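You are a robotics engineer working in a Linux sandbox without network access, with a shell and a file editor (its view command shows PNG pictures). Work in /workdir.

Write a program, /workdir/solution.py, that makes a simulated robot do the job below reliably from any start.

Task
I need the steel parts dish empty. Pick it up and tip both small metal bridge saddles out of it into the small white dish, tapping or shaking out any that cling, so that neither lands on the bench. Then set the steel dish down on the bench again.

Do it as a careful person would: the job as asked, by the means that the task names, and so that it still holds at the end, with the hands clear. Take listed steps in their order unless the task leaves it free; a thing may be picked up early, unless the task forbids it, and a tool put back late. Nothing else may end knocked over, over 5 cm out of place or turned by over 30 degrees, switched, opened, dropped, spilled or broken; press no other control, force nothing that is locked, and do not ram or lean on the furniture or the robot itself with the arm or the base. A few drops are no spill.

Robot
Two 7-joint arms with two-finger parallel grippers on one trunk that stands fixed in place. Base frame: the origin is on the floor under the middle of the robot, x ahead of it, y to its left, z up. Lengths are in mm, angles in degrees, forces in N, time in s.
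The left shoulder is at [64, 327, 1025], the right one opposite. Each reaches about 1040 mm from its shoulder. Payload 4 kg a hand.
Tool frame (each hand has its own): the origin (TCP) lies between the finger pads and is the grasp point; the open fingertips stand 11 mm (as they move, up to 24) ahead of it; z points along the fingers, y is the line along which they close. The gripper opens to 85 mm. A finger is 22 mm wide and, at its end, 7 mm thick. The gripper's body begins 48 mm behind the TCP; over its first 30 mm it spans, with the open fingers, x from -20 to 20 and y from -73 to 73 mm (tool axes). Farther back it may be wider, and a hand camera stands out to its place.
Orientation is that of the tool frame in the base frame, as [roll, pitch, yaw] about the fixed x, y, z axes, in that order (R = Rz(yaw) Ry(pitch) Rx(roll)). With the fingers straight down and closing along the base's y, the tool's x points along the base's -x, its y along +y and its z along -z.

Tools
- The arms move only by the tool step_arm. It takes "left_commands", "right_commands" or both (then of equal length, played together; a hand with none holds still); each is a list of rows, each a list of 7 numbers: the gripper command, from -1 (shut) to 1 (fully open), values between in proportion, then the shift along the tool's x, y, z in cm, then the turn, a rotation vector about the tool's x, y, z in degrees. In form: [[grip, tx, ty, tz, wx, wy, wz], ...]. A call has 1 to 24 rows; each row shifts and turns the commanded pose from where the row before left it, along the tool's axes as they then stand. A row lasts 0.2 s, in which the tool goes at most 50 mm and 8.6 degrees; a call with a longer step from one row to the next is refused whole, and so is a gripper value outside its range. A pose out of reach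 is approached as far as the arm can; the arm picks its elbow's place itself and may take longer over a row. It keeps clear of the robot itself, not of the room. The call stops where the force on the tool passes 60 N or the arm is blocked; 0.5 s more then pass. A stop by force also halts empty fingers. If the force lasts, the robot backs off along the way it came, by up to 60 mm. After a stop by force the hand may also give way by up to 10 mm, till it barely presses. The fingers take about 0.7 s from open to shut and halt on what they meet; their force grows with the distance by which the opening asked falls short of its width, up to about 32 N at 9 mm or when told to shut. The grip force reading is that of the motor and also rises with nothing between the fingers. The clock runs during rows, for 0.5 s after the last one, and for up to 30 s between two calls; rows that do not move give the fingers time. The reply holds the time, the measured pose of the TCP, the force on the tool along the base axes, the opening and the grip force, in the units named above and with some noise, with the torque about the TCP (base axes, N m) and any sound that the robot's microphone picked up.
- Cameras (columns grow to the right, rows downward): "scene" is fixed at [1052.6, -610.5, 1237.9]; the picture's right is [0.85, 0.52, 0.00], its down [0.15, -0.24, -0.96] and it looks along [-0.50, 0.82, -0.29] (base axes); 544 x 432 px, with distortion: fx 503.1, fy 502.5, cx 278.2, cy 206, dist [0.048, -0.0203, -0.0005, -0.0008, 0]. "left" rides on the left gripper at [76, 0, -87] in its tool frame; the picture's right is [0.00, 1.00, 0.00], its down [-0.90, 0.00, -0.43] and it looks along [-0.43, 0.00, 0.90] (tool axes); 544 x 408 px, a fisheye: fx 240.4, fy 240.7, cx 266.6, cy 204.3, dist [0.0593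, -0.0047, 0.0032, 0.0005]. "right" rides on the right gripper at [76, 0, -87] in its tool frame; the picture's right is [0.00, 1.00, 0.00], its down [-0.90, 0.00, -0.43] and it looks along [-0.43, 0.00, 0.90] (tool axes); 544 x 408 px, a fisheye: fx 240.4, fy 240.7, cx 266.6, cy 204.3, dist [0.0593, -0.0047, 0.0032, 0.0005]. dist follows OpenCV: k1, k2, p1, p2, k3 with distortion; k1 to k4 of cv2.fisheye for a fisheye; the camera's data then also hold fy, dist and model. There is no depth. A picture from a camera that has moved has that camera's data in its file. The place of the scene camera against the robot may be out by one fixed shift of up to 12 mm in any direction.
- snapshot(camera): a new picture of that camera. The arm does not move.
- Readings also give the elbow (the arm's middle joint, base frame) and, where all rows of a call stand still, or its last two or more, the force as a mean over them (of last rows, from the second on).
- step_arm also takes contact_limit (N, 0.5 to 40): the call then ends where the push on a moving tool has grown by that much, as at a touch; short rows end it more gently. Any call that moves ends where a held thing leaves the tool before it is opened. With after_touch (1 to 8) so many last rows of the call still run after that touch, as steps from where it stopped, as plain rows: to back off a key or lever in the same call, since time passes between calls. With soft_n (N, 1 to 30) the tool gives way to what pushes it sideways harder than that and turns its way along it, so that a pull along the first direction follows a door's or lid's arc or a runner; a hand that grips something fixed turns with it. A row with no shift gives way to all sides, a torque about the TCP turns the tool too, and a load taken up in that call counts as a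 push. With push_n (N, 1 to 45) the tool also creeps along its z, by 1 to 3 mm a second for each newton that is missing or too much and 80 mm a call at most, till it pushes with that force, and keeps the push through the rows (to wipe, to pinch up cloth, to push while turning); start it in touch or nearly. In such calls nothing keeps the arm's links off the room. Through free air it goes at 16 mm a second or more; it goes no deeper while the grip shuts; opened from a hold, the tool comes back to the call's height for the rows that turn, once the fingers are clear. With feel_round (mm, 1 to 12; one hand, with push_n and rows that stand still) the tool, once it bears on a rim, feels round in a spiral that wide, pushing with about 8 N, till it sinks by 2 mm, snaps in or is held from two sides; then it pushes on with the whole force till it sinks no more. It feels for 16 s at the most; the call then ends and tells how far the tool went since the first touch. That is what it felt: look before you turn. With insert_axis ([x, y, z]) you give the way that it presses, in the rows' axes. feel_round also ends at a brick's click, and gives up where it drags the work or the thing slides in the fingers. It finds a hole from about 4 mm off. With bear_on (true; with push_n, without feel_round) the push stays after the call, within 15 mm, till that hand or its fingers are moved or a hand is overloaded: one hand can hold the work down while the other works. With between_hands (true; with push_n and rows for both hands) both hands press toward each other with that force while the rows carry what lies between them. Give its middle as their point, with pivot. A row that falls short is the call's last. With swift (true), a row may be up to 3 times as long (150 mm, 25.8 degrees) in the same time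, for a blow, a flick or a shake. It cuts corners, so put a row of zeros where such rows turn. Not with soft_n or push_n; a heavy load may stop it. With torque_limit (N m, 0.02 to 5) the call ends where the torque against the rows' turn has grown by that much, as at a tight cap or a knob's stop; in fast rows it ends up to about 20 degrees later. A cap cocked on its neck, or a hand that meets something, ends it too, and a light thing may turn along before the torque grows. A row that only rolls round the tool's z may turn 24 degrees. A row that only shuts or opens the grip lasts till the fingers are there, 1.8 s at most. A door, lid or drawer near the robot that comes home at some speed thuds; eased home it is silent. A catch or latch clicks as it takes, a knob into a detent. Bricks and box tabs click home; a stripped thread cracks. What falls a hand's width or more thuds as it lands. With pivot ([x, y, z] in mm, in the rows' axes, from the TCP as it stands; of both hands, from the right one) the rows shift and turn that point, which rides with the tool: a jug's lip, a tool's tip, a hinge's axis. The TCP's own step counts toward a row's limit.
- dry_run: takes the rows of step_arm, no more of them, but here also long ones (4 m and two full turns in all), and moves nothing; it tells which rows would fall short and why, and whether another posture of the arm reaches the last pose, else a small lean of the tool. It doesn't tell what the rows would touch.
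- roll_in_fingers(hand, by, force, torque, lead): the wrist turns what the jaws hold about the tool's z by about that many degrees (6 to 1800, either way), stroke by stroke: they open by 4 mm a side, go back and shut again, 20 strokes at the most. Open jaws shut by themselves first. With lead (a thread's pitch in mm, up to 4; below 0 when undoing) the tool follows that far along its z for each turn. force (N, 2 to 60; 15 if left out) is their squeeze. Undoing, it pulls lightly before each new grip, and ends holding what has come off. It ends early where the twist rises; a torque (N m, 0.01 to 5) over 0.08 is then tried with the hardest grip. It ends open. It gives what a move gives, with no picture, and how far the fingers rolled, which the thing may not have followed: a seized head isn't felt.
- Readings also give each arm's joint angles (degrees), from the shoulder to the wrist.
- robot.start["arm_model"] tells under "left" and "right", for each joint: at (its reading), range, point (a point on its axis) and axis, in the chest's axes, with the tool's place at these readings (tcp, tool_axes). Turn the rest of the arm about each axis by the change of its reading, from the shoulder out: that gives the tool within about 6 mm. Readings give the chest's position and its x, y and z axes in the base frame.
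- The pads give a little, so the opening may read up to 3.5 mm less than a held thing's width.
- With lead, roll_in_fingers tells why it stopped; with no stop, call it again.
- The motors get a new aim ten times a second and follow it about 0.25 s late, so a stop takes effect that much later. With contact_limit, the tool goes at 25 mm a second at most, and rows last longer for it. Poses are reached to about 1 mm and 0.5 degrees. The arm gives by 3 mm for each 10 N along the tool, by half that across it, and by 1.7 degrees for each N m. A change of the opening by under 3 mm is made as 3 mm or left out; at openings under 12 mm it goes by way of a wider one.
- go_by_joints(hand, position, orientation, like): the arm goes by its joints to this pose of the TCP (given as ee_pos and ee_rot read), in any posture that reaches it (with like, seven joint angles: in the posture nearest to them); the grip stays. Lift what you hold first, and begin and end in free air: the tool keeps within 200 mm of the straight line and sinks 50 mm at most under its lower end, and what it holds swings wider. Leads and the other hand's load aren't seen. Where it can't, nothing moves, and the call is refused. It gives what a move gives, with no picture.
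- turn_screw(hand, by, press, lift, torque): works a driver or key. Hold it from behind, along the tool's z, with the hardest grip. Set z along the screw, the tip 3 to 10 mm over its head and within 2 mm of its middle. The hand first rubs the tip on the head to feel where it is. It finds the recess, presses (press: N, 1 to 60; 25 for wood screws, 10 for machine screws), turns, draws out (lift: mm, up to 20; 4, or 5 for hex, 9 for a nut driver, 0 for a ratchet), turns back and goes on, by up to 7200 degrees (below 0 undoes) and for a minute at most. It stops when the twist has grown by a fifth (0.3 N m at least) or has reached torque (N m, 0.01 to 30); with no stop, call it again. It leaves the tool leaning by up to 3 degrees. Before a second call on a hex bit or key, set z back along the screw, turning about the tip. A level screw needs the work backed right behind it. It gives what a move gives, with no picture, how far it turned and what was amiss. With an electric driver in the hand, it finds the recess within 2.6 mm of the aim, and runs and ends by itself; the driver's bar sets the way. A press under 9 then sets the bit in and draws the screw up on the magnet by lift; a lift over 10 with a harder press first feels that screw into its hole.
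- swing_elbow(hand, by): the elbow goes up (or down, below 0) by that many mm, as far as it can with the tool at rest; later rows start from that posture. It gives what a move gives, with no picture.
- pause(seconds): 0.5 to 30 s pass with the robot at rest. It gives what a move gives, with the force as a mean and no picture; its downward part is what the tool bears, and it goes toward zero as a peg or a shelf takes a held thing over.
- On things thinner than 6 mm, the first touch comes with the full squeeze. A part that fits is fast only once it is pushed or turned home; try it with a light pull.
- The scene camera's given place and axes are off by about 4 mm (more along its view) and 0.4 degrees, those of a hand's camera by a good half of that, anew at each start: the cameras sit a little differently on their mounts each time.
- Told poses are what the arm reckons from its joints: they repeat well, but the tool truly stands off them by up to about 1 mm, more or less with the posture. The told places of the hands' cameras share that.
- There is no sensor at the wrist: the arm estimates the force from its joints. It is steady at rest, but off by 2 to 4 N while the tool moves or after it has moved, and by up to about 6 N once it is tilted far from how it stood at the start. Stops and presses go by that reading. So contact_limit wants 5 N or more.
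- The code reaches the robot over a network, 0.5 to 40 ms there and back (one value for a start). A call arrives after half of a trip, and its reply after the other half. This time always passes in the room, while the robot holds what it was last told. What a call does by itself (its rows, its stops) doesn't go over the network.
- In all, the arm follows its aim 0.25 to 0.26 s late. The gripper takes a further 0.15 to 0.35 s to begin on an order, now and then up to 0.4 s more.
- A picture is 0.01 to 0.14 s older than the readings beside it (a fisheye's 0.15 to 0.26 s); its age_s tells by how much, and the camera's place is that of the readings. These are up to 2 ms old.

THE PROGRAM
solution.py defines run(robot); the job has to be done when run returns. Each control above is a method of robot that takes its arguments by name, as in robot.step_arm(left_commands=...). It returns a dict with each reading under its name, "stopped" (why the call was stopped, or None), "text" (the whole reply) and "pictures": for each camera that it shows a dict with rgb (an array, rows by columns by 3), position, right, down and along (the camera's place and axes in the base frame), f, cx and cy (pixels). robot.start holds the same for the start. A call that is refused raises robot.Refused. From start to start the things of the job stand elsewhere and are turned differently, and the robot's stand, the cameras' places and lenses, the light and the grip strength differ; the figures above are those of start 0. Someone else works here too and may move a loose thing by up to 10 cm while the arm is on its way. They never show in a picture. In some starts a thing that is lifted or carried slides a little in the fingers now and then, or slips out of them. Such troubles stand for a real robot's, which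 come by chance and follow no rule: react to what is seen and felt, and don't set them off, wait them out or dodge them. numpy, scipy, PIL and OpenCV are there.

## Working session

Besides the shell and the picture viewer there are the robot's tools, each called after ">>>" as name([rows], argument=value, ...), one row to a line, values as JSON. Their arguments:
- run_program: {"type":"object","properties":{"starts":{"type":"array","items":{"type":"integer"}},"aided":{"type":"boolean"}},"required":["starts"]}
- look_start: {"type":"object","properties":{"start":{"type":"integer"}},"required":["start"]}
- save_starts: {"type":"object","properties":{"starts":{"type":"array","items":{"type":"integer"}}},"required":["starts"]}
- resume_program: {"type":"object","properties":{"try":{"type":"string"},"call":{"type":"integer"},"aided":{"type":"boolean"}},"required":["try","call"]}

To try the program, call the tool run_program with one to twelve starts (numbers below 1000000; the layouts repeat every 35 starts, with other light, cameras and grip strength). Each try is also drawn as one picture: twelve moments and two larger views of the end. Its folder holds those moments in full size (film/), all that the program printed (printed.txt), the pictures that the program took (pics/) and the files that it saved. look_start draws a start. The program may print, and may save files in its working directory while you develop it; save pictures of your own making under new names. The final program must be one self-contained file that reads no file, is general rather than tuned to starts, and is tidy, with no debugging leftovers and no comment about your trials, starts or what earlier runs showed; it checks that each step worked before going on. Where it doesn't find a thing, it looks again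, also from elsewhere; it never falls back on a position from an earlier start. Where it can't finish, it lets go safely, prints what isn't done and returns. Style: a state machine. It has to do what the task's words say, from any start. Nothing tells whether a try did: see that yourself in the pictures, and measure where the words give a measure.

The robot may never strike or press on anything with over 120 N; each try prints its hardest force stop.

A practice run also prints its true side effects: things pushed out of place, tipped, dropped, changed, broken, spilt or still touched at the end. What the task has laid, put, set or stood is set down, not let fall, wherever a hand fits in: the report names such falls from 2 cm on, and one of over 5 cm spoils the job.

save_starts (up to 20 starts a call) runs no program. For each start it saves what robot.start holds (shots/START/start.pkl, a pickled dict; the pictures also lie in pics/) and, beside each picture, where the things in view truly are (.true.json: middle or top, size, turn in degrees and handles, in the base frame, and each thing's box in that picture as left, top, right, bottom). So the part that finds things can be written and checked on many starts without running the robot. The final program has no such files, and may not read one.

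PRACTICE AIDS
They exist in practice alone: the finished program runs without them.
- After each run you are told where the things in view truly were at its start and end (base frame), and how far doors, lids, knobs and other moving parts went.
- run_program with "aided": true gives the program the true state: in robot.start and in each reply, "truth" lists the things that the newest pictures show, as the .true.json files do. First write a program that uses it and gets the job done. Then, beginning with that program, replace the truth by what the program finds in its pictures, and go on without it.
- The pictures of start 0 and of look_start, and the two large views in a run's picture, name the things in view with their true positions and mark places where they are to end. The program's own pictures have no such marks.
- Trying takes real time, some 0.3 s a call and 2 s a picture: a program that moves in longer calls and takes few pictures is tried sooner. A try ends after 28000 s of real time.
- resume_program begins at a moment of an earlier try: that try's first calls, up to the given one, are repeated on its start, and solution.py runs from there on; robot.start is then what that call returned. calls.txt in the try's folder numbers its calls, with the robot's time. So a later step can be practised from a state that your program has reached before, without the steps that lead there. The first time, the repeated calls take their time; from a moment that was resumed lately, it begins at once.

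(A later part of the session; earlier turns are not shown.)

```bash
cd /workdir && sed -n 1,520p solution.py
```

```text
"""Empty the steel parts dish into the small white dish and set it down again.

The steel dish is wider than the jaws, so one hand pinches its wall, carries it
low over the bench, brings the lip opposite the pinch over the white dish and
tips it about that lip. Both dishes are found by their round rims. Lengths are
in mm, angles in degrees, places in the base frame unless stated otherwise.
"""
import math
from collections import Counter
from dataclasses import dataclass
from enum import Enum, auto

import cv2
import numpy as np
from scipy.spatial.transform import Rotation

UP = np.array([0.0, 0.0, 1.0])
FLAT = np.array([1.0, 1.0, 0.0])


@dataclass(frozen=True)
class Shape:
    """A round dish. Its frame lies in the middle of the rim, z up."""
    name: str
    height: float
    rings: tuple            # (radius, z, weight) of the edges seen from above, the rim first
    floor: tuple            # (radius, z) of the smooth part of its floor
    bright: bool            # always lighter than the bench

    @property
    def radius(self):
        return self.rings[0][0]


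STEEL = Shape("steel dish", 29.5, ((50.5, 0, 1.0), (46, -3, 0.4), (41.5, -16, 0.8)), (38, -16), False)
WHITE = Shape("white dish", 28.0, ((34.3, 0, 1.0),), (21, -24), True)

# The steel dish in its own frame, with x toward the pinch.
LIP = np.array([-49.0, 0.0, 0.0])
UNDERSIDE = np.array([(-42.0, 0.0, -20.5), (-30.0, 0.0, -29.5)])
DOWN_THE_WALL = np.array([-0.259, 0.0, -0.966])

# Where searching begins. The bench's height is measured at the first pinch.
BENCH_GUESS = np.array([840.0, 25.0, 850.0])
SEARCH_REACH = (240, 475)

CARRY_HEIGHT = 15.0         # of the foot over the bench
BESIDE = 120.0              # between the dishes' middles where tilting begins
TOUCHING = 83.0             # and where they stand against each other
READY_TILT = 60.0           # the saddles still rest in the corner
POUR_TILT = 110.0
EASY_SPAN = 690.0           # shoulder to wrist; beyond it the elbow gets unsteady
FULL_SPAN = 712.0

OPEN, AJAR, NARROW, SHUT = 1.0, -0.55, -0.7, -1.0


class Trouble(Exception):
    """A step did not work as planned."""


# ---------------------------------------------------------------- geometry

def unit(v):
    v = np.asarray(v, float)
    return v / np.linalg.norm(v)


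def turn(axis, degrees):
    return Rotation.from_rotvec(unit(axis) * math.radians(degrees)).as_matrix()


def bearing(v):
    return math.degrees(math.atan2(v[1], v[0]))


def level(degrees):
    """The level unit vector with that bearing."""
    return turn(UP, degrees)[:, 0]


def gap(a, b):
    """Level distance between two points."""
    return float(np.linalg.norm((a - b) * FLAT))


def circle(radius, z, count):
    a = np.linspace(0, 2 * np.pi, count, endpoint=False)
    return np.stack([radius * np.cos(a), radius * np.sin(a), np.full(count, z)], -1)


class Pose:
    """A place p and axes R (columns)."""

    def __init__(self, p, R=None):
        self.p = np.array(p, float)
        self.R = np.eye(3) if R is None else np.array(R, float)

    def __mul__(self, other):
        return Pose(self.p + self.R @ other.p, self.R @ other.R)

    def inverse(self):
        return Pose(-self.R.T @ self.p, self.R.T)

    def place(self, points):
        return np.asarray(points, float) @ self.R.T + self.p

    def shifted(self, by):
        return Pose(self.p + by, self.R)

    def offset(self, other):
        """Distance and angle to another pose."""
        angle = Rotation.from_matrix(self.R.T @ other.R).magnitude()
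        return float(np.linalg.norm(other.p - self.p)), math.degrees(angle)

    def tilt(self):
        return math.degrees(math.acos(np.clip(self.R[2, 2], -1, 1)))


# ---------------------------------------------------------------- pictures

class Picture:
    """A camera picture with its lens model and a mask of what may be used."""

    def __init__(self, data, shift=0.0):
        self.axes = np.array([data["right"], data["down"], data["along"]], float)
        self.origin = np.array(data["position"], float) + shift * self.axes[2]
        self.focal = np.array([data["f"], data.get("fy", data["f"])], float)
        self.middle = np.array([data["cx"], data["cy"]], float)
        self.dist = np.append(np.array(data.get("dist", []), float), np.zeros(5))
        self.fisheye = data.get("model") == "fisheye"
        # Brightness on a log scale, so that contrasts do not depend on the light.
        rgb = np.asarray(data["rgb"], np.float32)
        self.tone = cv2.GaussianBlur(np.log(rgb.mean(-1) + 12), (0, 0), 0.8)
        self.grey = rgb.min(-1) > 0.78 * rgb.max(-1)
        self.slope = np.dstack([cv2.Sobel(self.tone, cv2.CV_32F, a, 1 - a, scale=1 / 8) for a in (1, 0)])
        self.clear = np.ones(self.tone.shape, np.uint8)

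    def project(self, points):
        q = (np.asarray(points, float) - self.origin) @ self.axes.T
        x, y, z, k = q[..., 0], q[..., 1], q[..., 2], self.dist
        if self.fisheye:
            r = np.hypot(x, y) + 1e-9
            t = np.arctan2(r, z)
            scale = t * (1 + k[0] * t**2 + k[1] * t**4 + k[2] * t**6 + k[3] * t**8) / r
            return np.stack([x * scale, y * scale], -1) * self.focal + self.middle
        x, y = (np.clip(v / np.maximum(z, 1e-6), -1.2, 1.2) for v in (x, y))
        r2 = x * x + y * y
        scale = 1 + k[0] * r2 + k[1] * r2**2 + k[4] * r2**3
        u = x * scale + 2 * k[2] * x * y + k[3] * (r2 + 2 * x * x)
        v = y * scale + 2 * k[3] * x * y + k[2] * (r2 + 2 * y * y)
        return np.stack([u, v], -1) * self.focal + self.middle

    def sample(self, image, pixels):
        pixels = pixels.astype(np.float32)
        return cv2.remap(image, pixels[..., 0], pixels[..., 1], cv2.INTER_LINEAR,
                         borderMode=cv2.BORDER_REPLICATE)

    def usable(self, pixels):
        pixels = pixels.astype(np.float32)
        return cv2.remap(self.clear, pixels[..., 0], pixels[..., 1], cv2.INTER_NEAREST) > 0

    def outline(self, points, margin=0):
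        """Mask of the picture area covered by the convex hull of some points."""
        mask = np.zeros_like(self.clear)
        hull = cv2.convexHull(np.round(self.project(points)).astype(np.int32))
        cv2.fillConvexPoly(mask, hull, 1)
        return cv2.dilate(mask, np.ones((2 * margin + 1, 2 * margin + 1), np.uint8))

    def hide(self, points, margin=3):
        self.clear[self.outline(points, margin) > 0] = 0

    def hide_gripper(self, tool, opening):
        """Masks the hand that carries this camera."""
        half = opening / 2
        tip = 11 + 13 * math.sqrt(max(0.0, 1 - (opening / 85) ** 2))
        pad = [(11, half, tip), (11, half + 11, tip), (11, half, tip - 42), (11, half + 16, tip - 42)]
        link = [(16, half + 1, tip - 44), (11, half + 33, tip - 42), (12, 66, -70), (19, 2, -62)]
        body = [(20, 0, -48), (20, 45, -48), (38, 0, -85), (30, 45, -85)]
        for part in (pad, link, body):
            for side in (1, -1):
                corners = np.array([(front * x, side * y, z) for x, y, z in part for front in (1, -1)])
                self.hide(tool.place(corners))


def find_rim(picture, shape, plane, reach, avoid=None):
    """Searches a plane for a rim, as far as reach (along x, along y) from its origin.

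    Returns its middle and a score that nears 1 where a clean edge runs all round.
    """
    cell = 1.5
    border = shape.radius + 25
    edging = int(border / cell)
    xs, ys = (cell * np.arange(-count, count + 1) for count in edging + np.int32(np.divide(reach, cell)))
    grid = plane.place(np.stack(np.meshgrid(xs, ys, [0], indexing="ij"), -1)[:, :, 0])
    pixels = picture.project(grid)
    seen = picture.usable(pixels).astype(np.float32)
    du, dv = np.moveaxis(picture.sample(picture.slope, pixels), -1, 0)
    strength = du**2 + dv**2
    strength = seen * strength / (strength + 0.035**2)
    gx, gy = (du * d[..., 0] + dv * d[..., 1] for d in np.gradient(pixels, axis=(0, 1)))
    edge = strength * np.exp(2j * np.arctan2(gy, gx))

    kx, ky = np.mgrid[-edging:edging + 1, -edging:edging + 1] * cell
    r, across = np.hypot(kx, ky), 2 * np.arctan2(ky, kx)
    ring = np.exp(-0.5 * ((r - shape.radius) / 1.2) ** 2)
    around = 1.0 * ((r > shape.radius + 10) & (r < border))

    def mean(image, weights, total):
        return cv2.filter2D(image.astype(np.float32), -1, (weights / total.sum()).astype(np.float32))

    score = mean(edge.real, ring * np.cos(across), ring) + mean(edge.imag, ring * np.sin(across), ring)
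    score = score / np.maximum(mean(seen, ring, ring), 0.6) - 0.5 * mean(strength, around, around)
    if shape.bright:
        tone = seen * picture.sample(picture.tone, pixels)
        inside, outside = (mean(tone, k, k) / (mean(seen, k, k) + 1e-3)
                           for k in (1.0 * (r < shape.radius), around))
        score *= np.clip((inside - outside) / 0.3, 0, 1)
    if avoid is not None:
        score[np.linalg.norm((grid - avoid) * FLAT, axis=-1) < 60] = -1
    score, grid = (a[edging:-edging, edging:-edging] for a in (score, grid))
    best = np.unravel_index(np.argmax(score), score.shape)
    return grid[best], float(score[best])


def fit_dish(picture, shape, guess, spread):
    """Refines a dish's pose until its rings lie on the picture's edges.

    spread is the doubt about guess: shifts along its x, y and z, then tilts about
    its x and y. Returns the pose and the share of the visible rim that has an edge.
    """
    rings = np.array([circle(radius, z, 72) for radius, z, _ in shape.rings])
    weights = np.array([weight for _, _, weight in shape.rings])[:, None]

    def poses(trials):
        changes = trials * spread
        tilts = np.pad(np.radians(changes[:, 3:]), ((0, 0), (0, 1)))
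        return guess.place(changes[:, :3]), guess.R @ Rotation.from_rotvec(tilts).as_matrix()

    def edges(trials):
        """Steepness across every ring point of every trial, and what the first one has in view."""
        middles, axes = poses(trials)
        pixels = picture.project(rings @ axes.transpose(0, 2, 1)[:, None] + middles[:, None, None])
        along = np.roll(pixels, -1, 2) - np.roll(pixels, 1, 2)
        along /= np.linalg.norm(along, axis=-1, keepdims=True) + 1e-9
        slope = picture.sample(picture.slope, pixels.reshape(len(trials), -1, 2)).reshape(pixels.shape)
        steep = np.abs(slope[..., 0] * along[..., 1] - slope[..., 1] * along[..., 0])
        return steep, picture.usable(pixels[0])

    draw = np.random.default_rng(0)
    best, scatter = np.zeros(5), np.eye(5)
    for count in [1500] * 3 + [300] * 8:
        trials = np.vstack([best, draw.multivariate_normal(best, scatter, count)])
        steep, seen = edges(trials)
        share = weights * seen / max((weights * seen).sum(), 20)
        score = (share * steep / (steep + 0.1)).sum((1, 2)) - 0.002 * (trials**2).sum(1)
        elite = trials[np.argsort(score)[-25:]]
        best, scatter = elite[-1], 1.5 * np.cov(elite.T) + 1e-5 * np.eye(5)

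    steep, seen = edges(best[None])
    middles, axes = poses(best[None])
    return Pose(middles[0], axes[0]), (seen[0] & (steep[0, 0] > 0.03)).sum() / max(seen[0].sum(), 28)


def sight(picture, shape, near, avoid, doubt=4.0):
    """The rim's middle of a dish that stands within a good 10 cm of near, or None."""
    middle, score = find_rim(picture, shape, Pose(near), (130, 130), avoid)
    if score < 0.25:
        return None
    pose, support = fit_dish(picture, shape, Pose(middle), (2.5, 2.5, doubt, 0, 0))
    return pose.p if support > 0.75 else None


def sight_fallen(picture, white):
    """The pose of the steel dish where it leans or lies on the white dish, or None."""
    leanings = [(0, 25, 8), (30, 20, 15)] + [(away, 5 + tilt / 5, tilt) for away in (45, 65, 85)
                                             for tilt in (12, 22, 32, 42)]
    rims = []
    for side in range(0, 360, 20):
        for away, rise, tilt in leanings:
            plane = Pose(white + away * level(side) + rise * UP, turn(level(side + 90), tilt))
            middle, score = find_rim(picture, STEEL, plane, (25, 25))
            rims.append((score, Pose(middle, plane.R)))
    rims.sort(key=lambda rim: -rim[0])
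    fits = [fit_dish(picture, STEEL, guess, (3, 3, 5, 5, 5)) for _, guess in rims[:8]]
    rims = [(find_rim(picture, STEEL, pose, (0, 0))[1], pose) for pose, support in fits
            if support > 0.75 and gap(pose.p, white) < 95]
    return max([(0.3, None), *rims], key=lambda rim: rim[0])[1]


def shows_parts(picture, shape, pose):
    """Whether fine detail, such as a saddle's edges and slot, lies on a dish's smooth floor."""
    floor = picture.outline(pose.place(circle(*shape.floor, 36)))
    floor &= picture.outline(pose.place(circle(0.87 * shape.radius, -3, 36))) & picture.clear
    floor = cv2.erode(floor, np.ones((5, 5), np.uint8))
    # Turned steel glints in a star around its middle.
    floor &= 1 - picture.outline(pose.place(circle(4, shape.floor[1], 12)))
    disc = cv2.getStructuringElement(cv2.MORPH_ELLIPSE, (7, 7))
    closed, opened = (cv2.morphologyEx(picture.tone, how, disc) for how in (cv2.MORPH_CLOSE, cv2.MORPH_OPEN))
    return int(floor[closed - opened > (0.08 if shape.bright else 0.12)].sum()) > 20


def shows_strays(picture, dishes):
    """Whether a small, light grey thing lies round the first of dishes, given as (shape, middle) pairs."""
    bare = picture.clear.copy()
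    for shape, middle in dishes:
        body = np.vstack([circle(shape.radius, 0, 36), circle(0.8 * shape.radius, -shape.height, 36)])
        bare &= 1 - picture.outline(middle + body, margin=5)
    shape, middle = dishes[0]
    near = picture.outline(middle + circle(80, -shape.height, 36))
    lighter = cv2.morphologyEx(picture.tone, cv2.MORPH_TOPHAT, np.ones((21, 21), np.uint8)) > 0.3
    stats = cv2.connectedComponentsWithStats((lighter & picture.grey).astype(np.uint8) & bare)[2][1:]
    return any(area > 50 and max(width, height) < 36 and near[top:top + height, left:left + width].all()
               for left, top, width, height, area in stats)


# ---------------------------------------------------------------- the arms

class Arm:
    """One arm with its gripper and camera."""

    WRIST = 309.5           # behind the TCP
    # Elbow up and wrist unflipped: the joints then have room for the whole pour.
    POSTURE = [15, 55, 0, 60, -15, 15, -10]

    def __init__(self, robot, name):
        self.robot, self.name, self.reply = robot, name, robot.start
        self.shoulder = np.add(robot.start["chest position"], robot.start["arm_model"][name]["point"][1])
        self.rest, self.rest_joints = self.pose(), list(self.read("joint angles"))
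        self.aim = self.rest        # the commanded pose, on which rows build
        self.grip = OPEN
        self.resting = True
        self.camera_shift = 0.0     # how far the camera sits ahead of its told place

    def read(self, what):
        return self.reply[f"{self.name}_{what}"]

    def pose(self):
        axes = Rotation.from_euler("xyz", self.read("ee_rot"), degrees=True).as_matrix()
        return Pose(self.read("ee_pos"), axes)

    def is_at(self, goal):
        distance, angle = self.pose().offset(goal)
        return distance < 7 and angle < 3

    def span(self, tool):
        return float(np.linalg.norm(tool.place([0, 0, -self.WRIST]) - self.shoulder))

    def within(self, tool, span):
        """The tool pose, drawn toward the shoulder until the arm spans no more than that."""
        inward = unit((self.shoulder - tool.p) * FLAT)
        for _ in range(100):
            if self.span(tool) <= span:
                break
            tool = tool.shifted(3 * inward)
        return tool

    def viewpoint(self, target, height=70.0, aside=0.0):
        """A tool pose from which the camera looks down on target."""
        ahead = level(bearing(target - self.shoulder) + aside)
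        z, x = unit(ahead - UP), unit(ahead + UP)
        tool = Pose(target - 0.7 * height * ahead + height * UP, np.column_stack([x, np.cross(z, x), z]))
        return self.within(tool, EASY_SPAN)

    def follow(self, poses, mm=40.0, degrees=7.0, **options):
        """Moves through the poses in rows of limited length. Returns whether it got there."""
        at, rows = self.aim, []
        for goal in poses:
            distance, angle = at.offset(goal)
            count = max(1, math.ceil(distance / mm - 1e-6), math.ceil(angle / degrees - 1e-6))
            shift = (goal.p - at.p) / count
            spin = Rotation.from_matrix(at.R.T @ goal.R).as_rotvec() / count
            for _ in range(count):
                rows.append([self.grip, *(at.R.T @ shift / 10).tolist(), *np.degrees(spin).tolist()])
                at = Pose(at.p + shift, at.R @ Rotation.from_rotvec(spin).as_matrix())
        for first in range(0, len(rows), 24):
            self.reply = self.robot.step_arm(**{f"{self.name}_commands": rows[first:first + 24]}, **options)
            if self.reply["stopped"]:
                break
        arrived = not self.reply["stopped"] and self.is_at(at)
        self.aim = at if arrived else self.pose()
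        return arrived

    def move(self, *poses, **options):
        """Like follow, but comes to rest for a sharp picture and insists on arriving."""
        if not self.follow([*poses, poses[-1]], **options):
            raise Trouble(self.reply["stopped"] or f"the {self.name} arm fell short")

    def touch(self, goal, mm, force):
        """Moves slowly toward goal. Returns whether something stopped it on the way."""
        self.follow([goal], mm=mm, contact_limit=force)
        return bool(self.reply["stopped"])

    def set_grip(self, grip):
        """Sets the fingers and lets them come to rest."""
        self.grip = grip
        self.follow([self.aim] * 3)

    def swing(self, goal, like):
        """Goes by the joints, into the posture nearest to like."""
        angles = Rotation.from_matrix(goal.R).as_euler("xyz", degrees=True)
        self.reply = self.robot.go_by_joints(hand=self.name, position=goal.p.tolist(),
                                             orientation=angles.tolist(), like=like)
        self.aim = self.pose()

    def visit(self, goal):
        """Takes the open hand to a pose in free air."""
        self.grip = OPEN
        elbow_locked = abs(self.read("joint angles")[3]) < 8       # rows cannot bend it again
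        if self.resting or elbow_locked:
            self.swing(goal.shifted(60 * UP), self.POSTURE)
            self.resting = False
        if self.aim.p[2] < goal.p[2] - 10:
            self.move(self.aim.shifted((goal.p[2] - self.aim.p[2]) * UP), goal)
        else:
            self.move(goal)

    def withdraw(self):
        if not self.resting:
            self.follow([self.within(self.aim.shifted(90 * UP), EASY_SPAN)])

    def park(self):
        if not self.resting:
            self.withdraw()
            self.swing(self.rest, self.rest_joints)
            self.resting = True

    def look(self):
        picture = Picture(self.robot.snapshot(camera=self.name)["pictures"][self.name], self.camera_shift)
        picture.hide_gripper(self.pose(), self.read("width"))
        return picture


class Pinch:
    """A way to hold the steel dish by its wall: with which arm, and how the fingers lean along the rim."""

    # Tool points that hang lowest: the knuckles and the block opposite the camera.
    BULGES = np.array([(x, side * y, z) for side in (1, -1) for x, y, z in
                       ((-11, 20, 24), (-11, 43, -18), (-12, 66, -70), (-57, 25, -85), (-57, 25, -125))])

    def __init__(self, arm, side, lean):
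        self.arm, self.side, self.lean = arm, side, lean
        down, along = turn([0, 1, 0], 20) @ -UP, np.array([0.0, side, 0.0])
        c, s = math.cos(math.radians(lean)), math.sin(math.radians(lean))
        z, x = c * down + s * along, c * along - s * down
        lowest_corner = np.array([42.5, -2.5 * side, -17.5])
        self.tool = Pose(lowest_corner - 24 * z + 11 * x, np.column_stack([x, np.cross(z, x), z]))

    def axes(self, place, tilt=0.0):
        """The dish's axes at that tilt, with the fingers pointing from the shoulder to place."""
        tilted = turn([0, 1, 0], -tilt)
        heading = bearing(place - self.arm.shoulder)
        return turn(UP, heading - bearing(tilted @ self.tool.R[:, 2])) @ tilted

    def upright(self, middle):
        return Pose(middle, self.axes(middle))

    def astride(self, dish, depth):
        """The tool's pose with the fingers astride the dish's wall, that much deeper than for the pinch."""
        return dish * Pose(depth * DOWN_THE_WALL) * self.tool

    def astride_white(self, white, depth):
        """The same for the white dish, whose wall leans alike."""
        return self.astride(self.upright(white) * Pose([WHITE.radius - STEEL.radius, 0, 0]), depth)

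    def pouring(self, white, tilt, rise=0.0):
        """The dish's pose with its lip over the white dish. Saddles bounce, so the lip dips in as it tips."""
        tilts = [READY_TILT, 64, 70, 77, 86]
        short, height = np.interp(tilt, tilts, [22, 9, 2, 2, 2]), np.interp(tilt, tilts, [12, 9, 3, -1, -3])
        lip = white - short * self.axes(white, 90)[:, 2] + (height + rise) * UP
        axes = self.axes(white, tilt)
        return Pose(lip - axes @ LIP, axes)

    def tilting(self, middle, white):
        """Dish poses from upright at middle to ready for pouring, lifted clear of the white dish."""
        begin, end = self.upright(middle), self.pouring(white, READY_TILT)
        lows = [dish.place(UNDERSIDE)[:, 2].min() for dish in (begin, end)]
        path = []
        for u in np.linspace(0, 1, 10):
            way = np.interp(u, [0.3, 1], [0, 1])
            axes = self.axes(middle + way * (white - middle), np.interp(u, [0.06, 1], [0, READY_TILT]))
            lip = begin.place(LIP) + way * (end.place(LIP) - begin.place(LIP))
            dish = Pose(lip - axes @ LIP, axes)
            lift = np.interp(u, [0, 0.25], lows) - dish.place(UNDERSIDE)[:, 2].min()
            path.append(dish.shifted(lift * UP))
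        return path

    def span(self, dish):
        """How far the arm must span to have the dish there."""
        return self.arm.span(dish * self.tool)

    def span_over(self, middle):
        return self.span(self.upright(middle + 35 * UP))

    def span_to_pour(self, white):
        return self.span(self.pouring(white, READY_TILT))

    def crowding(self, dish, white):
        """How much room the hand lacks, to the white dish and to the bench, with the steel dish there."""
        points = (dish * self.tool).place(self.BULGES) - white
        room = np.maximum(np.linalg.norm(points * FLAT, axis=1) - WHITE.radius, points[:, 2])
        return max(0.0, 12 - room.min(), 5 - WHITE.height - points[:, 2].min())

    def awkwardness(self, steel, white):
        """Least with a middling lean and the lip toward the white dish, which then need not be crossed."""
        facing = unit(self.axes(white, 35)[:, 0] * FLAT) @ unit((steel - white) * FLAT)
        # Pinched on the arm's own side, the saddles slide out one behind the other.
        own_side = (self.side > 0) == (self.arm.name == "right")
        return max(self.lean - 40, 0.1 * (40 - self.lean)) + 40 * max(0.5 - facing, 0) + 5 * (not own_side)

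    def white_cost(self, white, free_side):
        """Least for a pinch of the white dish that is in easy reach and on its free side."""
        lack = max(self.arm.span(self.astride_white(white, -45)) - EASY_SPAN, 0)
        return lack + 0.5 * abs(self.lean - 40) - 40 * self.axes(white)[:, 0] @ free_side


def pinches(arms):
    return [Pinch(arm, side, lean) for arm in arms for side in (1, -1) for lean in range(30, 60, 5)]
```

```bash
cd /workdir && sed -n 520,1000p solution.py
```

```text
# ---------------------------------------------------------------- the job

class State(Enum):
    FIND = auto()           # both dishes, roughly
    LOOK = auto()           # choose the arm and look at the white dish from near
    CHECK = auto()          # look into the steel dish as it stands on the bench
    GRASP = auto()          # pinch its wall and lift it a little
    CARRY = auto()          # one leg: toward the white dish or, once empty, back
    TILT = auto()           # bring the lip over the white dish and check the aim
    POUR = auto()
    SHAKE = auto()          # for a saddle that clings
    LEVEL = auto()          # back to upright, beside the white dish
    SET_DOWN = auto()
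    RESCUE = auto()         # see how the steel dish lies after a fall on the white one
    LIFT_OFF = auto()       # if it lies on top
    DRAW_OUT = auto()       # if it leans: draw the white dish from under it
    CONFIRM = auto()        # look into the white dish and round it
    GIVE_UP = auto()
    DONE = auto()


class Job:
    """Each state is a method of the same name that returns the next state."""

    LIMITS = {State.FIND: 5, State.LOOK: 16, State.GRASP: 14, State.POUR: 4, State.RESCUE: 6}
    REGRIPS = 5
    # How far the dish may have slid in the fingers before it is gripped anew.
    SLIDE_UPRIGHT, SLIDE_TILTED, SLIDE_EMPTY = 4.0, 11.0, 9.0

    def __init__(self, robot):
        self.robot = robot
        self.arms = [Arm(robot, "left"), Arm(robot, "right")]
        self.visits = Counter()
        self.bench, self.bench_felt = BENCH_GUESS[2], False
        self.steel = self.white = None      # the rims' middles, as they stand on the bench
        self.home = None                    # where the steel dish goes back to
        self.aimed_at = None                # where the white dish stood when tipping began
        self.fallen = None                  # the steel dish's pose after a fall
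        self.pinch = None
        self.hold = None                    # the held dish in the tool frame
        self.first_hold = self.first_width = None
        self.tilted = self.emptied = self.handing_over = False
        self.regrips = 0
        self.trouble = "the saddles stay in the steel dish"

    @property
    def arm(self):
        return self.pinch.arm

    def run(self):
        state = State.FIND
        while state is not State.DONE:
            self.visits[state] += 1
            if self.visits[state] > self.LIMITS.get(state, 80):
                state = State.GIVE_UP
            try:
                state = getattr(self, state.name.lower())()
            except (Trouble, self.robot.Refused) as trouble:
                self.trouble = str(trouble)
                print(f"Trouble in {state.name}: {trouble}")
                state = self.after_trouble(state)

    def after_trouble(self, state):
        if state is State.GIVE_UP:
            return State.DONE
        if self.hold is not None:
            return State.LEVEL if self.tilted and self.gripping() else State.SET_DOWN
        if state in (State.FIND, State.LOOK, State.CHECK) and self.visits[State.TILT]:
            return State.RESCUE
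        return State.LOOK if state in (State.GRASP, State.SET_DOWN) else State.FIND

    # ------------------------------------------------------------ planning

    def standing(self, shape, place):
        """The rim's middle of a dish that stands on the bench under place."""
        return place * FLAT + (self.bench + shape.height) * UP

    def beside_white(self):
        """Where tilting begins: between the dishes, so surely over the bench."""
        distance = gap(self.steel, self.white)
        if distance < BESIDE + 30:
            return self.steel
        return self.standing(STEEL, self.white + (self.steel - self.white) * BESIDE / distance)

    def choose_pinch(self):
        """The easiest pinch. If no arm reaches both dishes, one that can bring the steel dish nearer."""
        goal = self.home if self.emptied else self.beside_white()

        def rank(pinch):
            taking, going = pinch.span_over(self.steel), pinch.span_over(goal)
            if not self.emptied:
                going = max(going, pinch.span_to_pour(self.white))
            span = taking if going > FULL_SPAN else max(taking, going)
            crowding = max(pinch.crowding(pinch.upright(place), self.white) for place in (self.steel, goal))
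            cost = max(span - EASY_SPAN, 0) + 0.01 * span + 3 * crowding + 3 * pinch.arm.resting
            return taking > FULL_SPAN, going > FULL_SPAN, cost + pinch.awkwardness(self.steel, self.white)

        self.pinch = min(pinches([self.arm] if self.emptied else self.arms), key=rank)
        out_of_reach, self.handing_over, _ = rank(self.pinch)
        if out_of_reach and self.emptied:
            self.home = self.steel
        elif out_of_reach:
            raise Trouble("the steel dish is out of reach")
        self.make_way(self.arm)

    def choose_fallen_pinch(self):
        """Takes the pinch that needs the least turning. Returns the dish's pose with x toward that pinch."""
        def cost(option):
            pinch, dish = option
            span = max(self.arm.span(pinch.astride(dish, depth)) for depth in (-60, 0))
            lack = pinch.crowding(dish, self.white) + max(span - EASY_SPAN, 0)
            return 5 * lack + dish.offset(pinch.upright(dish.p))[1] + 0.5 * abs(pinch.lean - 40)

        dishes = [self.fallen * Pose(np.zeros(3), turn(UP, angle)) for angle in range(0, 360, 10)]
        self.pinch, dish = min(((pinch, dish) for pinch in pinches([self.arm]) for dish in dishes), key=cost)
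        return dish

    def clear_of_white(self):
        """Moves the place meant for the steel dish away from the white dish, if that has come too near."""
        if gap(self.steel, self.white) < 95:
            self.steel = self.standing(STEEL, self.white + BESIDE * unit((self.steel - self.white) * FLAT))

    def make_way(self, arm):
        for other in self.arms:
            if other is not arm:
                other.park()

    # ------------------------------------------------------------ looking

    def overviews(self):
        """Sets of pictures of the bench: the scene camera's at first, then those of each hand."""
        if self.visits[State.FIND] == 1:
            yield [Picture(self.robot.start["pictures"]["scene"])]
        for arm in self.arms if self.visits[State.FIND] % 2 else self.arms[::-1]:
            self.make_way(arm)
            pictures = []
            for share in (0.0, 0.7):
                target = np.array([BENCH_GUESS[0], share * arm.shoulder[1], self.bench])
                arm.visit(arm.viewpoint(target, height=230))
                pictures.append(arm.look())
            yield pictures

    def locate(self, shape, near, avoid):
        """Looks at a dish from above until two views agree. Returns its middle and the last picture."""
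        earlier = None
        for height, aside in ((70, 0), (70, 8), (70, 0), (130, 15), (70, -10), (70, 0)):
            self.arm.visit(self.arm.viewpoint(self.standing(shape, near), height, aside))
            picture = self.arm.look()
            middle = sight(picture, shape, self.standing(shape, near), avoid)
            if middle is not None:
                if earlier is not None and gap(middle, earlier) < 6 and height < 100:
                    return middle, picture
                near = earlier = middle
        raise Trouble(f"the {shape.name} is not seen standing where it was")

    def watch_hold(self):
        """Measures how the dish lies in the fingers now. Returns the picture and the dish's pose."""
        if not self.gripping():
            raise Trouble("the steel dish has left the fingers")
        picture, tool = self.arm.look(), self.arm.pose()
        fits = []
        for slide, spread in ((0, (3, 3, 4, 4, 5)), (6, (4, 5, 6, 10, 9))):
            fits.append(fit_dish(picture, STEEL, tool * self.hold * Pose(slide * DOWN_THE_WALL), spread))
            if fits[-1][1] > 0.88:
                break
        dish, support = max(fits, key=lambda fit: fit[1])
        if support < 0.65:
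            raise Trouble("the steel dish is not seen in the fingers")
        self.hold = tool.inverse() * dish
        return picture, dish

    def sight_white(self, picture, dish, margin):
        """The white dish's middle as seen past the held dish, or None."""
        body = np.vstack([circle(STEEL.radius, 0, 36), circle(32, -STEEL.height, 18)])
        picture.hide(dish.place(body), margin)
        middle = sight(picture, WHITE, self.white, None, doubt=1.0)
        return None if middle is None else self.standing(WHITE, middle)

    def watch_white(self, picture, dish):
        """Measures the white dish's place anew in the hand's picture. Returns whether it is seen."""
        middle = self.sight_white(picture, dish, margin=3)
        self.white = self.white if middle is None else middle
        return middle is not None

    def white_has_moved(self, dish):
        """Asks the scene camera, which is too coarse to aim by but often sees past the hand."""
        picture = Picture(self.robot.snapshot(camera="scene")["pictures"]["scene"])
        middle = self.sight_white(picture, dish, margin=9)
        if middle is None or gap(middle, self.white) < 40 or self.regrips >= self.REGRIPS:
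            return False
        self.white = middle
        self.regrips += 1
        print("The white dish has moved; setting the steel dish down to look at it from near.")
        return True

    # ------------------------------------------------------------ holding

    def gripping(self):
        return 1.2 < self.arm.read("width") < 9

    def slide(self):
        """How far the dish has slid. The jaws also close a little as they leave its curved wall."""
        change = self.first_hold.inverse() * self.hold
        seen = max(-change.p[2], 0.5 * change.tilt())
        felt = 4 * (self.first_width - self.arm.read("width"))
        return (seen + felt) / 2

    def wants_regrip(self, tolerated):
        if self.slide() <= tolerated or self.regrips >= self.REGRIPS:
            return False
        self.regrips += 1
        print("The steel dish has slid in the fingers; setting it down for a new grip.")
        return True

    def tool_for(self, dish):
        return dish * self.hold.inverse()

    def move_dish(self, dishes, **options):
        self.arm.move(*map(self.tool_for, dishes), **options)

    def swing_dish(self, dishes):
        """Moves the dish briskly along a path that may bend inward where the arm is too short for it."""
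        tools = [self.arm.within(self.tool_for(dish), FULL_SPAN) for dish in dishes]
        self.arm.move(*tools, mm=60, degrees=16, swift=True)

    def feel_for_floor(self):
        """Lowers the fingers astride the wall until the inner one touches the floor."""
        def down_the_wall(depth):
            return self.pinch.astride(self.pinch.upright(self.steel), depth)

        arm = self.arm
        arm.grip = AJAR
        arm.move(down_the_wall(-45))
        middle = sight(arm.look(), STEEL, self.steel, self.white)
        if middle is None or gap(middle, self.steel) > 10:
            self.steel = self.steel if middle is None else middle
            raise Trouble("the steel dish is no longer under the hand")
        self.steel = np.append(middle[:2], (middle[2] + self.steel[2]) / 2)

        try:
            arm.move(down_the_wall(-36), down_the_wall(-8), mm=10)
            arm.set_grip(NARROW)
            if not arm.touch(down_the_wall(14), mm=1.5, force=5):
                raise Trouble("the finger did not find the steel dish's floor")
        except Trouble:
            self.let_go()
            raise
        wall = self.pinch.axes(self.steel) @ DOWN_THE_WALL
        depth = float((arm.pose().p - down_the_wall(0).p) @ wall)
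        arm.follow([down_the_wall(depth - 0.7)])
        self.steel = self.steel + depth * wall[2] * UP

    def let_go(self):
        self.hold, self.tilted = None, False
        self.arm.set_grip(AJAR)
        self.arm.move(self.arm.aim.shifted(-45 * self.pinch.axes(self.steel) @ DOWN_THE_WALL), mm=15)

    # ------------------------------------------------------------ states

    def find(self):
        found = {STEEL: (None, 0.33), WHITE: (None, 0.36)}
        for pictures in self.overviews():
            for shape in found:
                avoid = found[STEEL][0] if shape is WHITE else None
                plane = Pose(self.standing(shape, BENCH_GUESS))
                rims = [find_rim(picture, shape, plane, SEARCH_REACH, avoid) for picture in pictures]
                found[shape] = max(found[shape], *rims, key=lambda rim: rim[1])
            missing = [shape.name for shape in found if found[shape][0] is None]
            if not missing:
                self.steel, self.white = found[STEEL][0], found[WHITE][0]
                return State.LOOK
        raise Trouble(" and ".join(missing) + " not found")

    def look(self):
        self.choose_pinch()
        if not self.handing_over:
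            self.white = self.standing(WHITE, self.locate(WHITE, self.white, self.steel)[0])
        return State.CHECK

    def check(self):
        self.steel, picture = self.locate(STEEL, self.steel, self.white)
        if self.visits[State.TILT] and gap(self.steel, self.white) < TOUCHING - 6:
            raise Trouble("the steel dish overlaps the white dish")
        self.emptied = self.visits[State.POUR] > 0 and not shows_parts(picture, STEEL, Pose(self.steel))
        arm = self.arm
        self.choose_pinch()
        may_grasp = self.visits[State.GRASP] < self.LIMITS[State.GRASP]
        if self.emptied and (gap(self.steel, self.home) < 25 or not may_grasp):
            return State.CONFIRM
        return State.GRASP if self.arm is arm else State.LOOK

    def grasp(self):
        arm = self.arm
        self.feel_for_floor()
        expected = self.pinch.upright(self.steel)
        self.hold = arm.pose().inverse() * expected
        arm.set_grip(SHUT)
        picture = arm.look()
        dish, support = fit_dish(picture, STEEL, expected, (3, 3, 5, 1, 1))
        if not self.gripping() or support < 0.7:
            raise Trouble("the pinch has missed the wall")

        # The touch gives the true height, and with it the camera's error along its view.
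        felt = self.steel[2] - STEEL.height
        self.bench, self.bench_felt = min(felt, self.bench) if self.bench_felt else felt, True
        error = (self.bench + STEEL.height - dish.p[2]) / picture.axes[2, 2]
        arm.camera_shift += error
        dish = dish.shifted(error * picture.axes[2])

        self.steel, self.white = dish.p, self.standing(WHITE, self.white)
        self.home = self.steel if self.home is None else self.home
        self.hold = self.first_hold = arm.pose().inverse() * dish
        self.first_width = arm.read("width")
        self.move_dish([self.pinch.upright(self.steel + CARRY_HEIGHT * UP)], mm=8)
        return State.CARRY

    def carry(self):
        picture, dish = self.watch_hold()
        if not (self.watch_white(picture, dish) or self.emptied) and self.white_has_moved(dish):
            return State.SET_DOWN
        goal = self.home if self.emptied else self.beside_white()
        distance = gap(goal, self.steel)
        arrived = distance < 3
        if arrived and self.emptied:
            return State.SET_DOWN
        if self.wants_regrip(self.SLIDE_EMPTY if self.emptied else self.SLIDE_UPRIGHT):
            return State.SET_DOWN
        if arrived and self.pinch.span_to_pour(self.white) < FULL_SPAN:
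            return State.TILT

        room = min(100, gap(self.steel, self.white) - 1)
        leg = []
        for share in np.linspace(0, 1, 6)[1:] / max(1, math.ceil(distance / 150)):
            place = self.steel + share * (goal - self.steel) * FLAT
            dish = self.pinch.upright(place + CARRY_HEIGHT * UP)
            if arrived or self.pinch.span(dish) > FULL_SPAN or gap(place, self.white) < room:
                break
            leg.append(dish)
        if not leg:
            # This is as far as this pinch can bring it, so this is where it will stand in the end.
            self.home = self.steel
            return State.SET_DOWN
        self.move_dish(leg)
        self.steel = self.standing(STEEL, leg[-1].p)
        return State.CARRY

    def tilt(self):
        self.tilted, self.aimed_at = True, self.white
        self.swing_dish(self.pinch.tilting(self.steel + CARRY_HEIGHT * UP, self.white)[1:])
        if not self.watch_white(*self.watch_hold()) or gap(self.white, self.aimed_at) > 15:
            raise Trouble("the white dish is not under the lip")
        return State.LEVEL if self.wants_regrip(self.SLIDE_TILTED) else State.POUR

    def pour(self):
        tilts = (64, 70, 76, 82, 88, 94, 99, 104, POUR_TILT)
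        self.move_dish([self.pinch.pouring(self.white, tilt) for tilt in tilts])
        picture, dish = self.watch_hold()
        # If an earlier pour left one in, it may cling where the fingers hide it.
        if shows_parts(picture, STEEL, dish) or self.visits[State.POUR] > 1:
            return State.SHAKE
        self.emptied = True
        return State.LEVEL

    def shake(self):
        for stroke in (15, 25, 40):
            low, high = (self.pinch.pouring(self.white, POUR_TILT + 5, rise) for rise in (7, 7 + stroke))
            self.move_dish([low] + [high, high, low, low] * 3, mm=150, swift=True)
            picture, dish = self.watch_hold()
            self.emptied = not shows_parts(picture, STEEL, dish)
            if self.emptied or self.slide() > self.SLIDE_TILTED:
                break
        return State.LEVEL

    def level(self):
        self.tilted = False
        self.clear_of_white()
        path = self.pinch.tilting(self.steel + CARRY_HEIGHT * UP, self.white)
        path += [self.pinch.pouring(self.white, tilt, rise=8) for tilt in (71, 84, 97)]
        tilt = (self.arm.pose() * self.hold).tilt()
        self.swing_dish([dish for dish in reversed(path) if dish.tilt() < tilt + 3])
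        return State.CARRY if self.emptied else State.SET_DOWN

    def set_down(self):
        """Sets the dish down, if the hand still has it, and takes the hand off."""
        if self.gripping():
            above, below = (self.tool_for(self.pinch.upright(self.steel + z * UP)) for z in (9, -25))
            self.arm.follow([above], mm=15)
            if not self.arm.touch(below, mm=2, force=8):
                print("The bench was not felt under the steel dish.")
        elif self.tilted and not self.emptied:
            print("The steel dish fell while tipped; a saddle may have been thrown out of sight.")
        self.let_go()
        return State.CHECK if self.emptied else State.LOOK

    def rescue(self):
        arm = self.arm
        arm.visit(arm.viewpoint(self.white, height=90, aside=(0, 12, -12)[self.visits[State.RESCUE] % 3]))
        picture = arm.look()
        white = sight(picture, WHITE, self.white, None, doubt=1.0)
        self.white = self.white if white is None else self.standing(WHITE, white)
        self.fallen = sight_fallen(picture, self.white)
        if self.fallen is None:
            raise Trouble("the steel dish is not seen on the white dish")
        return State.LIFT_OFF if gap(self.fallen.p, self.white) < 40 else State.DRAW_OUT

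    def lift_off(self):
        arm = self.arm
        dish = self.choose_fallen_pinch()
        arm.grip = AJAR
        arm.move(*(arm.within(self.pinch.astride(dish, depth), FULL_SPAN) for depth in (-60, -45)))
        dish, support = fit_dish(arm.look(), STEEL, dish, (3, 3, 4, 4, 4))
        if support < 0.7:
            raise Trouble("the fallen steel dish is not seen under the hand")

        # It lies loose and would tip under a touch, so the fingers stop short of its floor.
        arm.move(self.pinch.astride(dish, -25), mm=10)
        arm.touch(self.pinch.astride(dish, -3), mm=3, force=5)
        self.hold = arm.pose().inverse() * dish
        arm.set_grip(SHUT)
        if not self.gripping():
            raise Trouble("the pinch has missed the wall")
        self.move_dish([dish.shifted(20 * UP)], mm=8)
        self.clear_of_white()
        over = (self.white[2] + STEEL.height + 15) * UP
        self.swing_dish([self.pinch.upright(place * FLAT + over) for place in (dish.p, self.steel)])
        return State.SET_DOWN

    def draw_out(self):
        """Lets the leaning steel dish sink to the bench, then puts the white dish back in its place."""
        arm, away = self.arm, unit((self.white - self.fallen.p) * FLAT)
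        self.pinch = min(pinches([arm]), key=lambda pinch: pinch.white_cost(self.white, away))
        arm.grip = AJAR
        arm.move(self.pinch.astride_white(self.white, -45))
        middle = sight(arm.look(), WHITE, self.white, None, doubt=1.0)
        if middle is None or gap(middle, self.white) > 10:
            raise Trouble("the white dish is no longer under the hand")
        self.white = self.standing(WHITE, middle)
        place = self.aimed_at if gap(self.aimed_at, self.white) < 70 else self.white

        try:
            arm.move(self.pinch.astride_white(self.white, -25), mm=10)
            arm.touch(self.pinch.astride_white(self.white, -5), mm=3, force=5)
            arm.set_grip(SHUT)
            if not self.gripping():
                raise Trouble("the pinch has missed the white dish's wall")
            drawn, back = arm.aim.shifted(45 * away), arm.aim.shifted((place - self.white) * FLAT)
            # Raised a little, it pushes the steel dish aside instead of wedging under its rim.
            arm.move(drawn.shifted(UP), drawn.shifted(6 * UP), back.shifted(6 * UP), mm=6)
            arm.touch(back.shifted(-10 * UP), mm=2, force=6)
        finally:
            self.let_go()
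        self.white = self.standing(WHITE, place)
        self.steel = self.standing(STEEL, place - TOUCHING * away)
        return State.LOOK

    def confirm(self):
        middle, picture = self.locate(WHITE, self.white, self.steel)
        if shows_strays(picture, [(WHITE, middle), (STEEL, self.steel)]):
            print("Not done: the steel dish stands empty, but a saddle seems to lie on the bench.")
        elif not shows_parts(picture, WHITE, Pose(middle)):
            print("Not done: the steel dish stands empty, but no saddle is seen in the white dish.")
        else:
            print("Done: the steel dish stands empty; saddles are seen in the white dish and none beside it.")
        self.arm.withdraw()
        return State.DONE

    def give_up(self):
        left = "checking that both dishes stand as they should" if self.emptied else "emptying the steel dish"
        print(f"Not done: {left} ({self.trouble}).")
        if self.hold is not None:
            if self.tilted and self.gripping():
                self.level()
            self.set_down()
        for arm in self.arms:
            arm.withdraw()
        return State.DONE


def run(robot):
    Job(robot).run()
```

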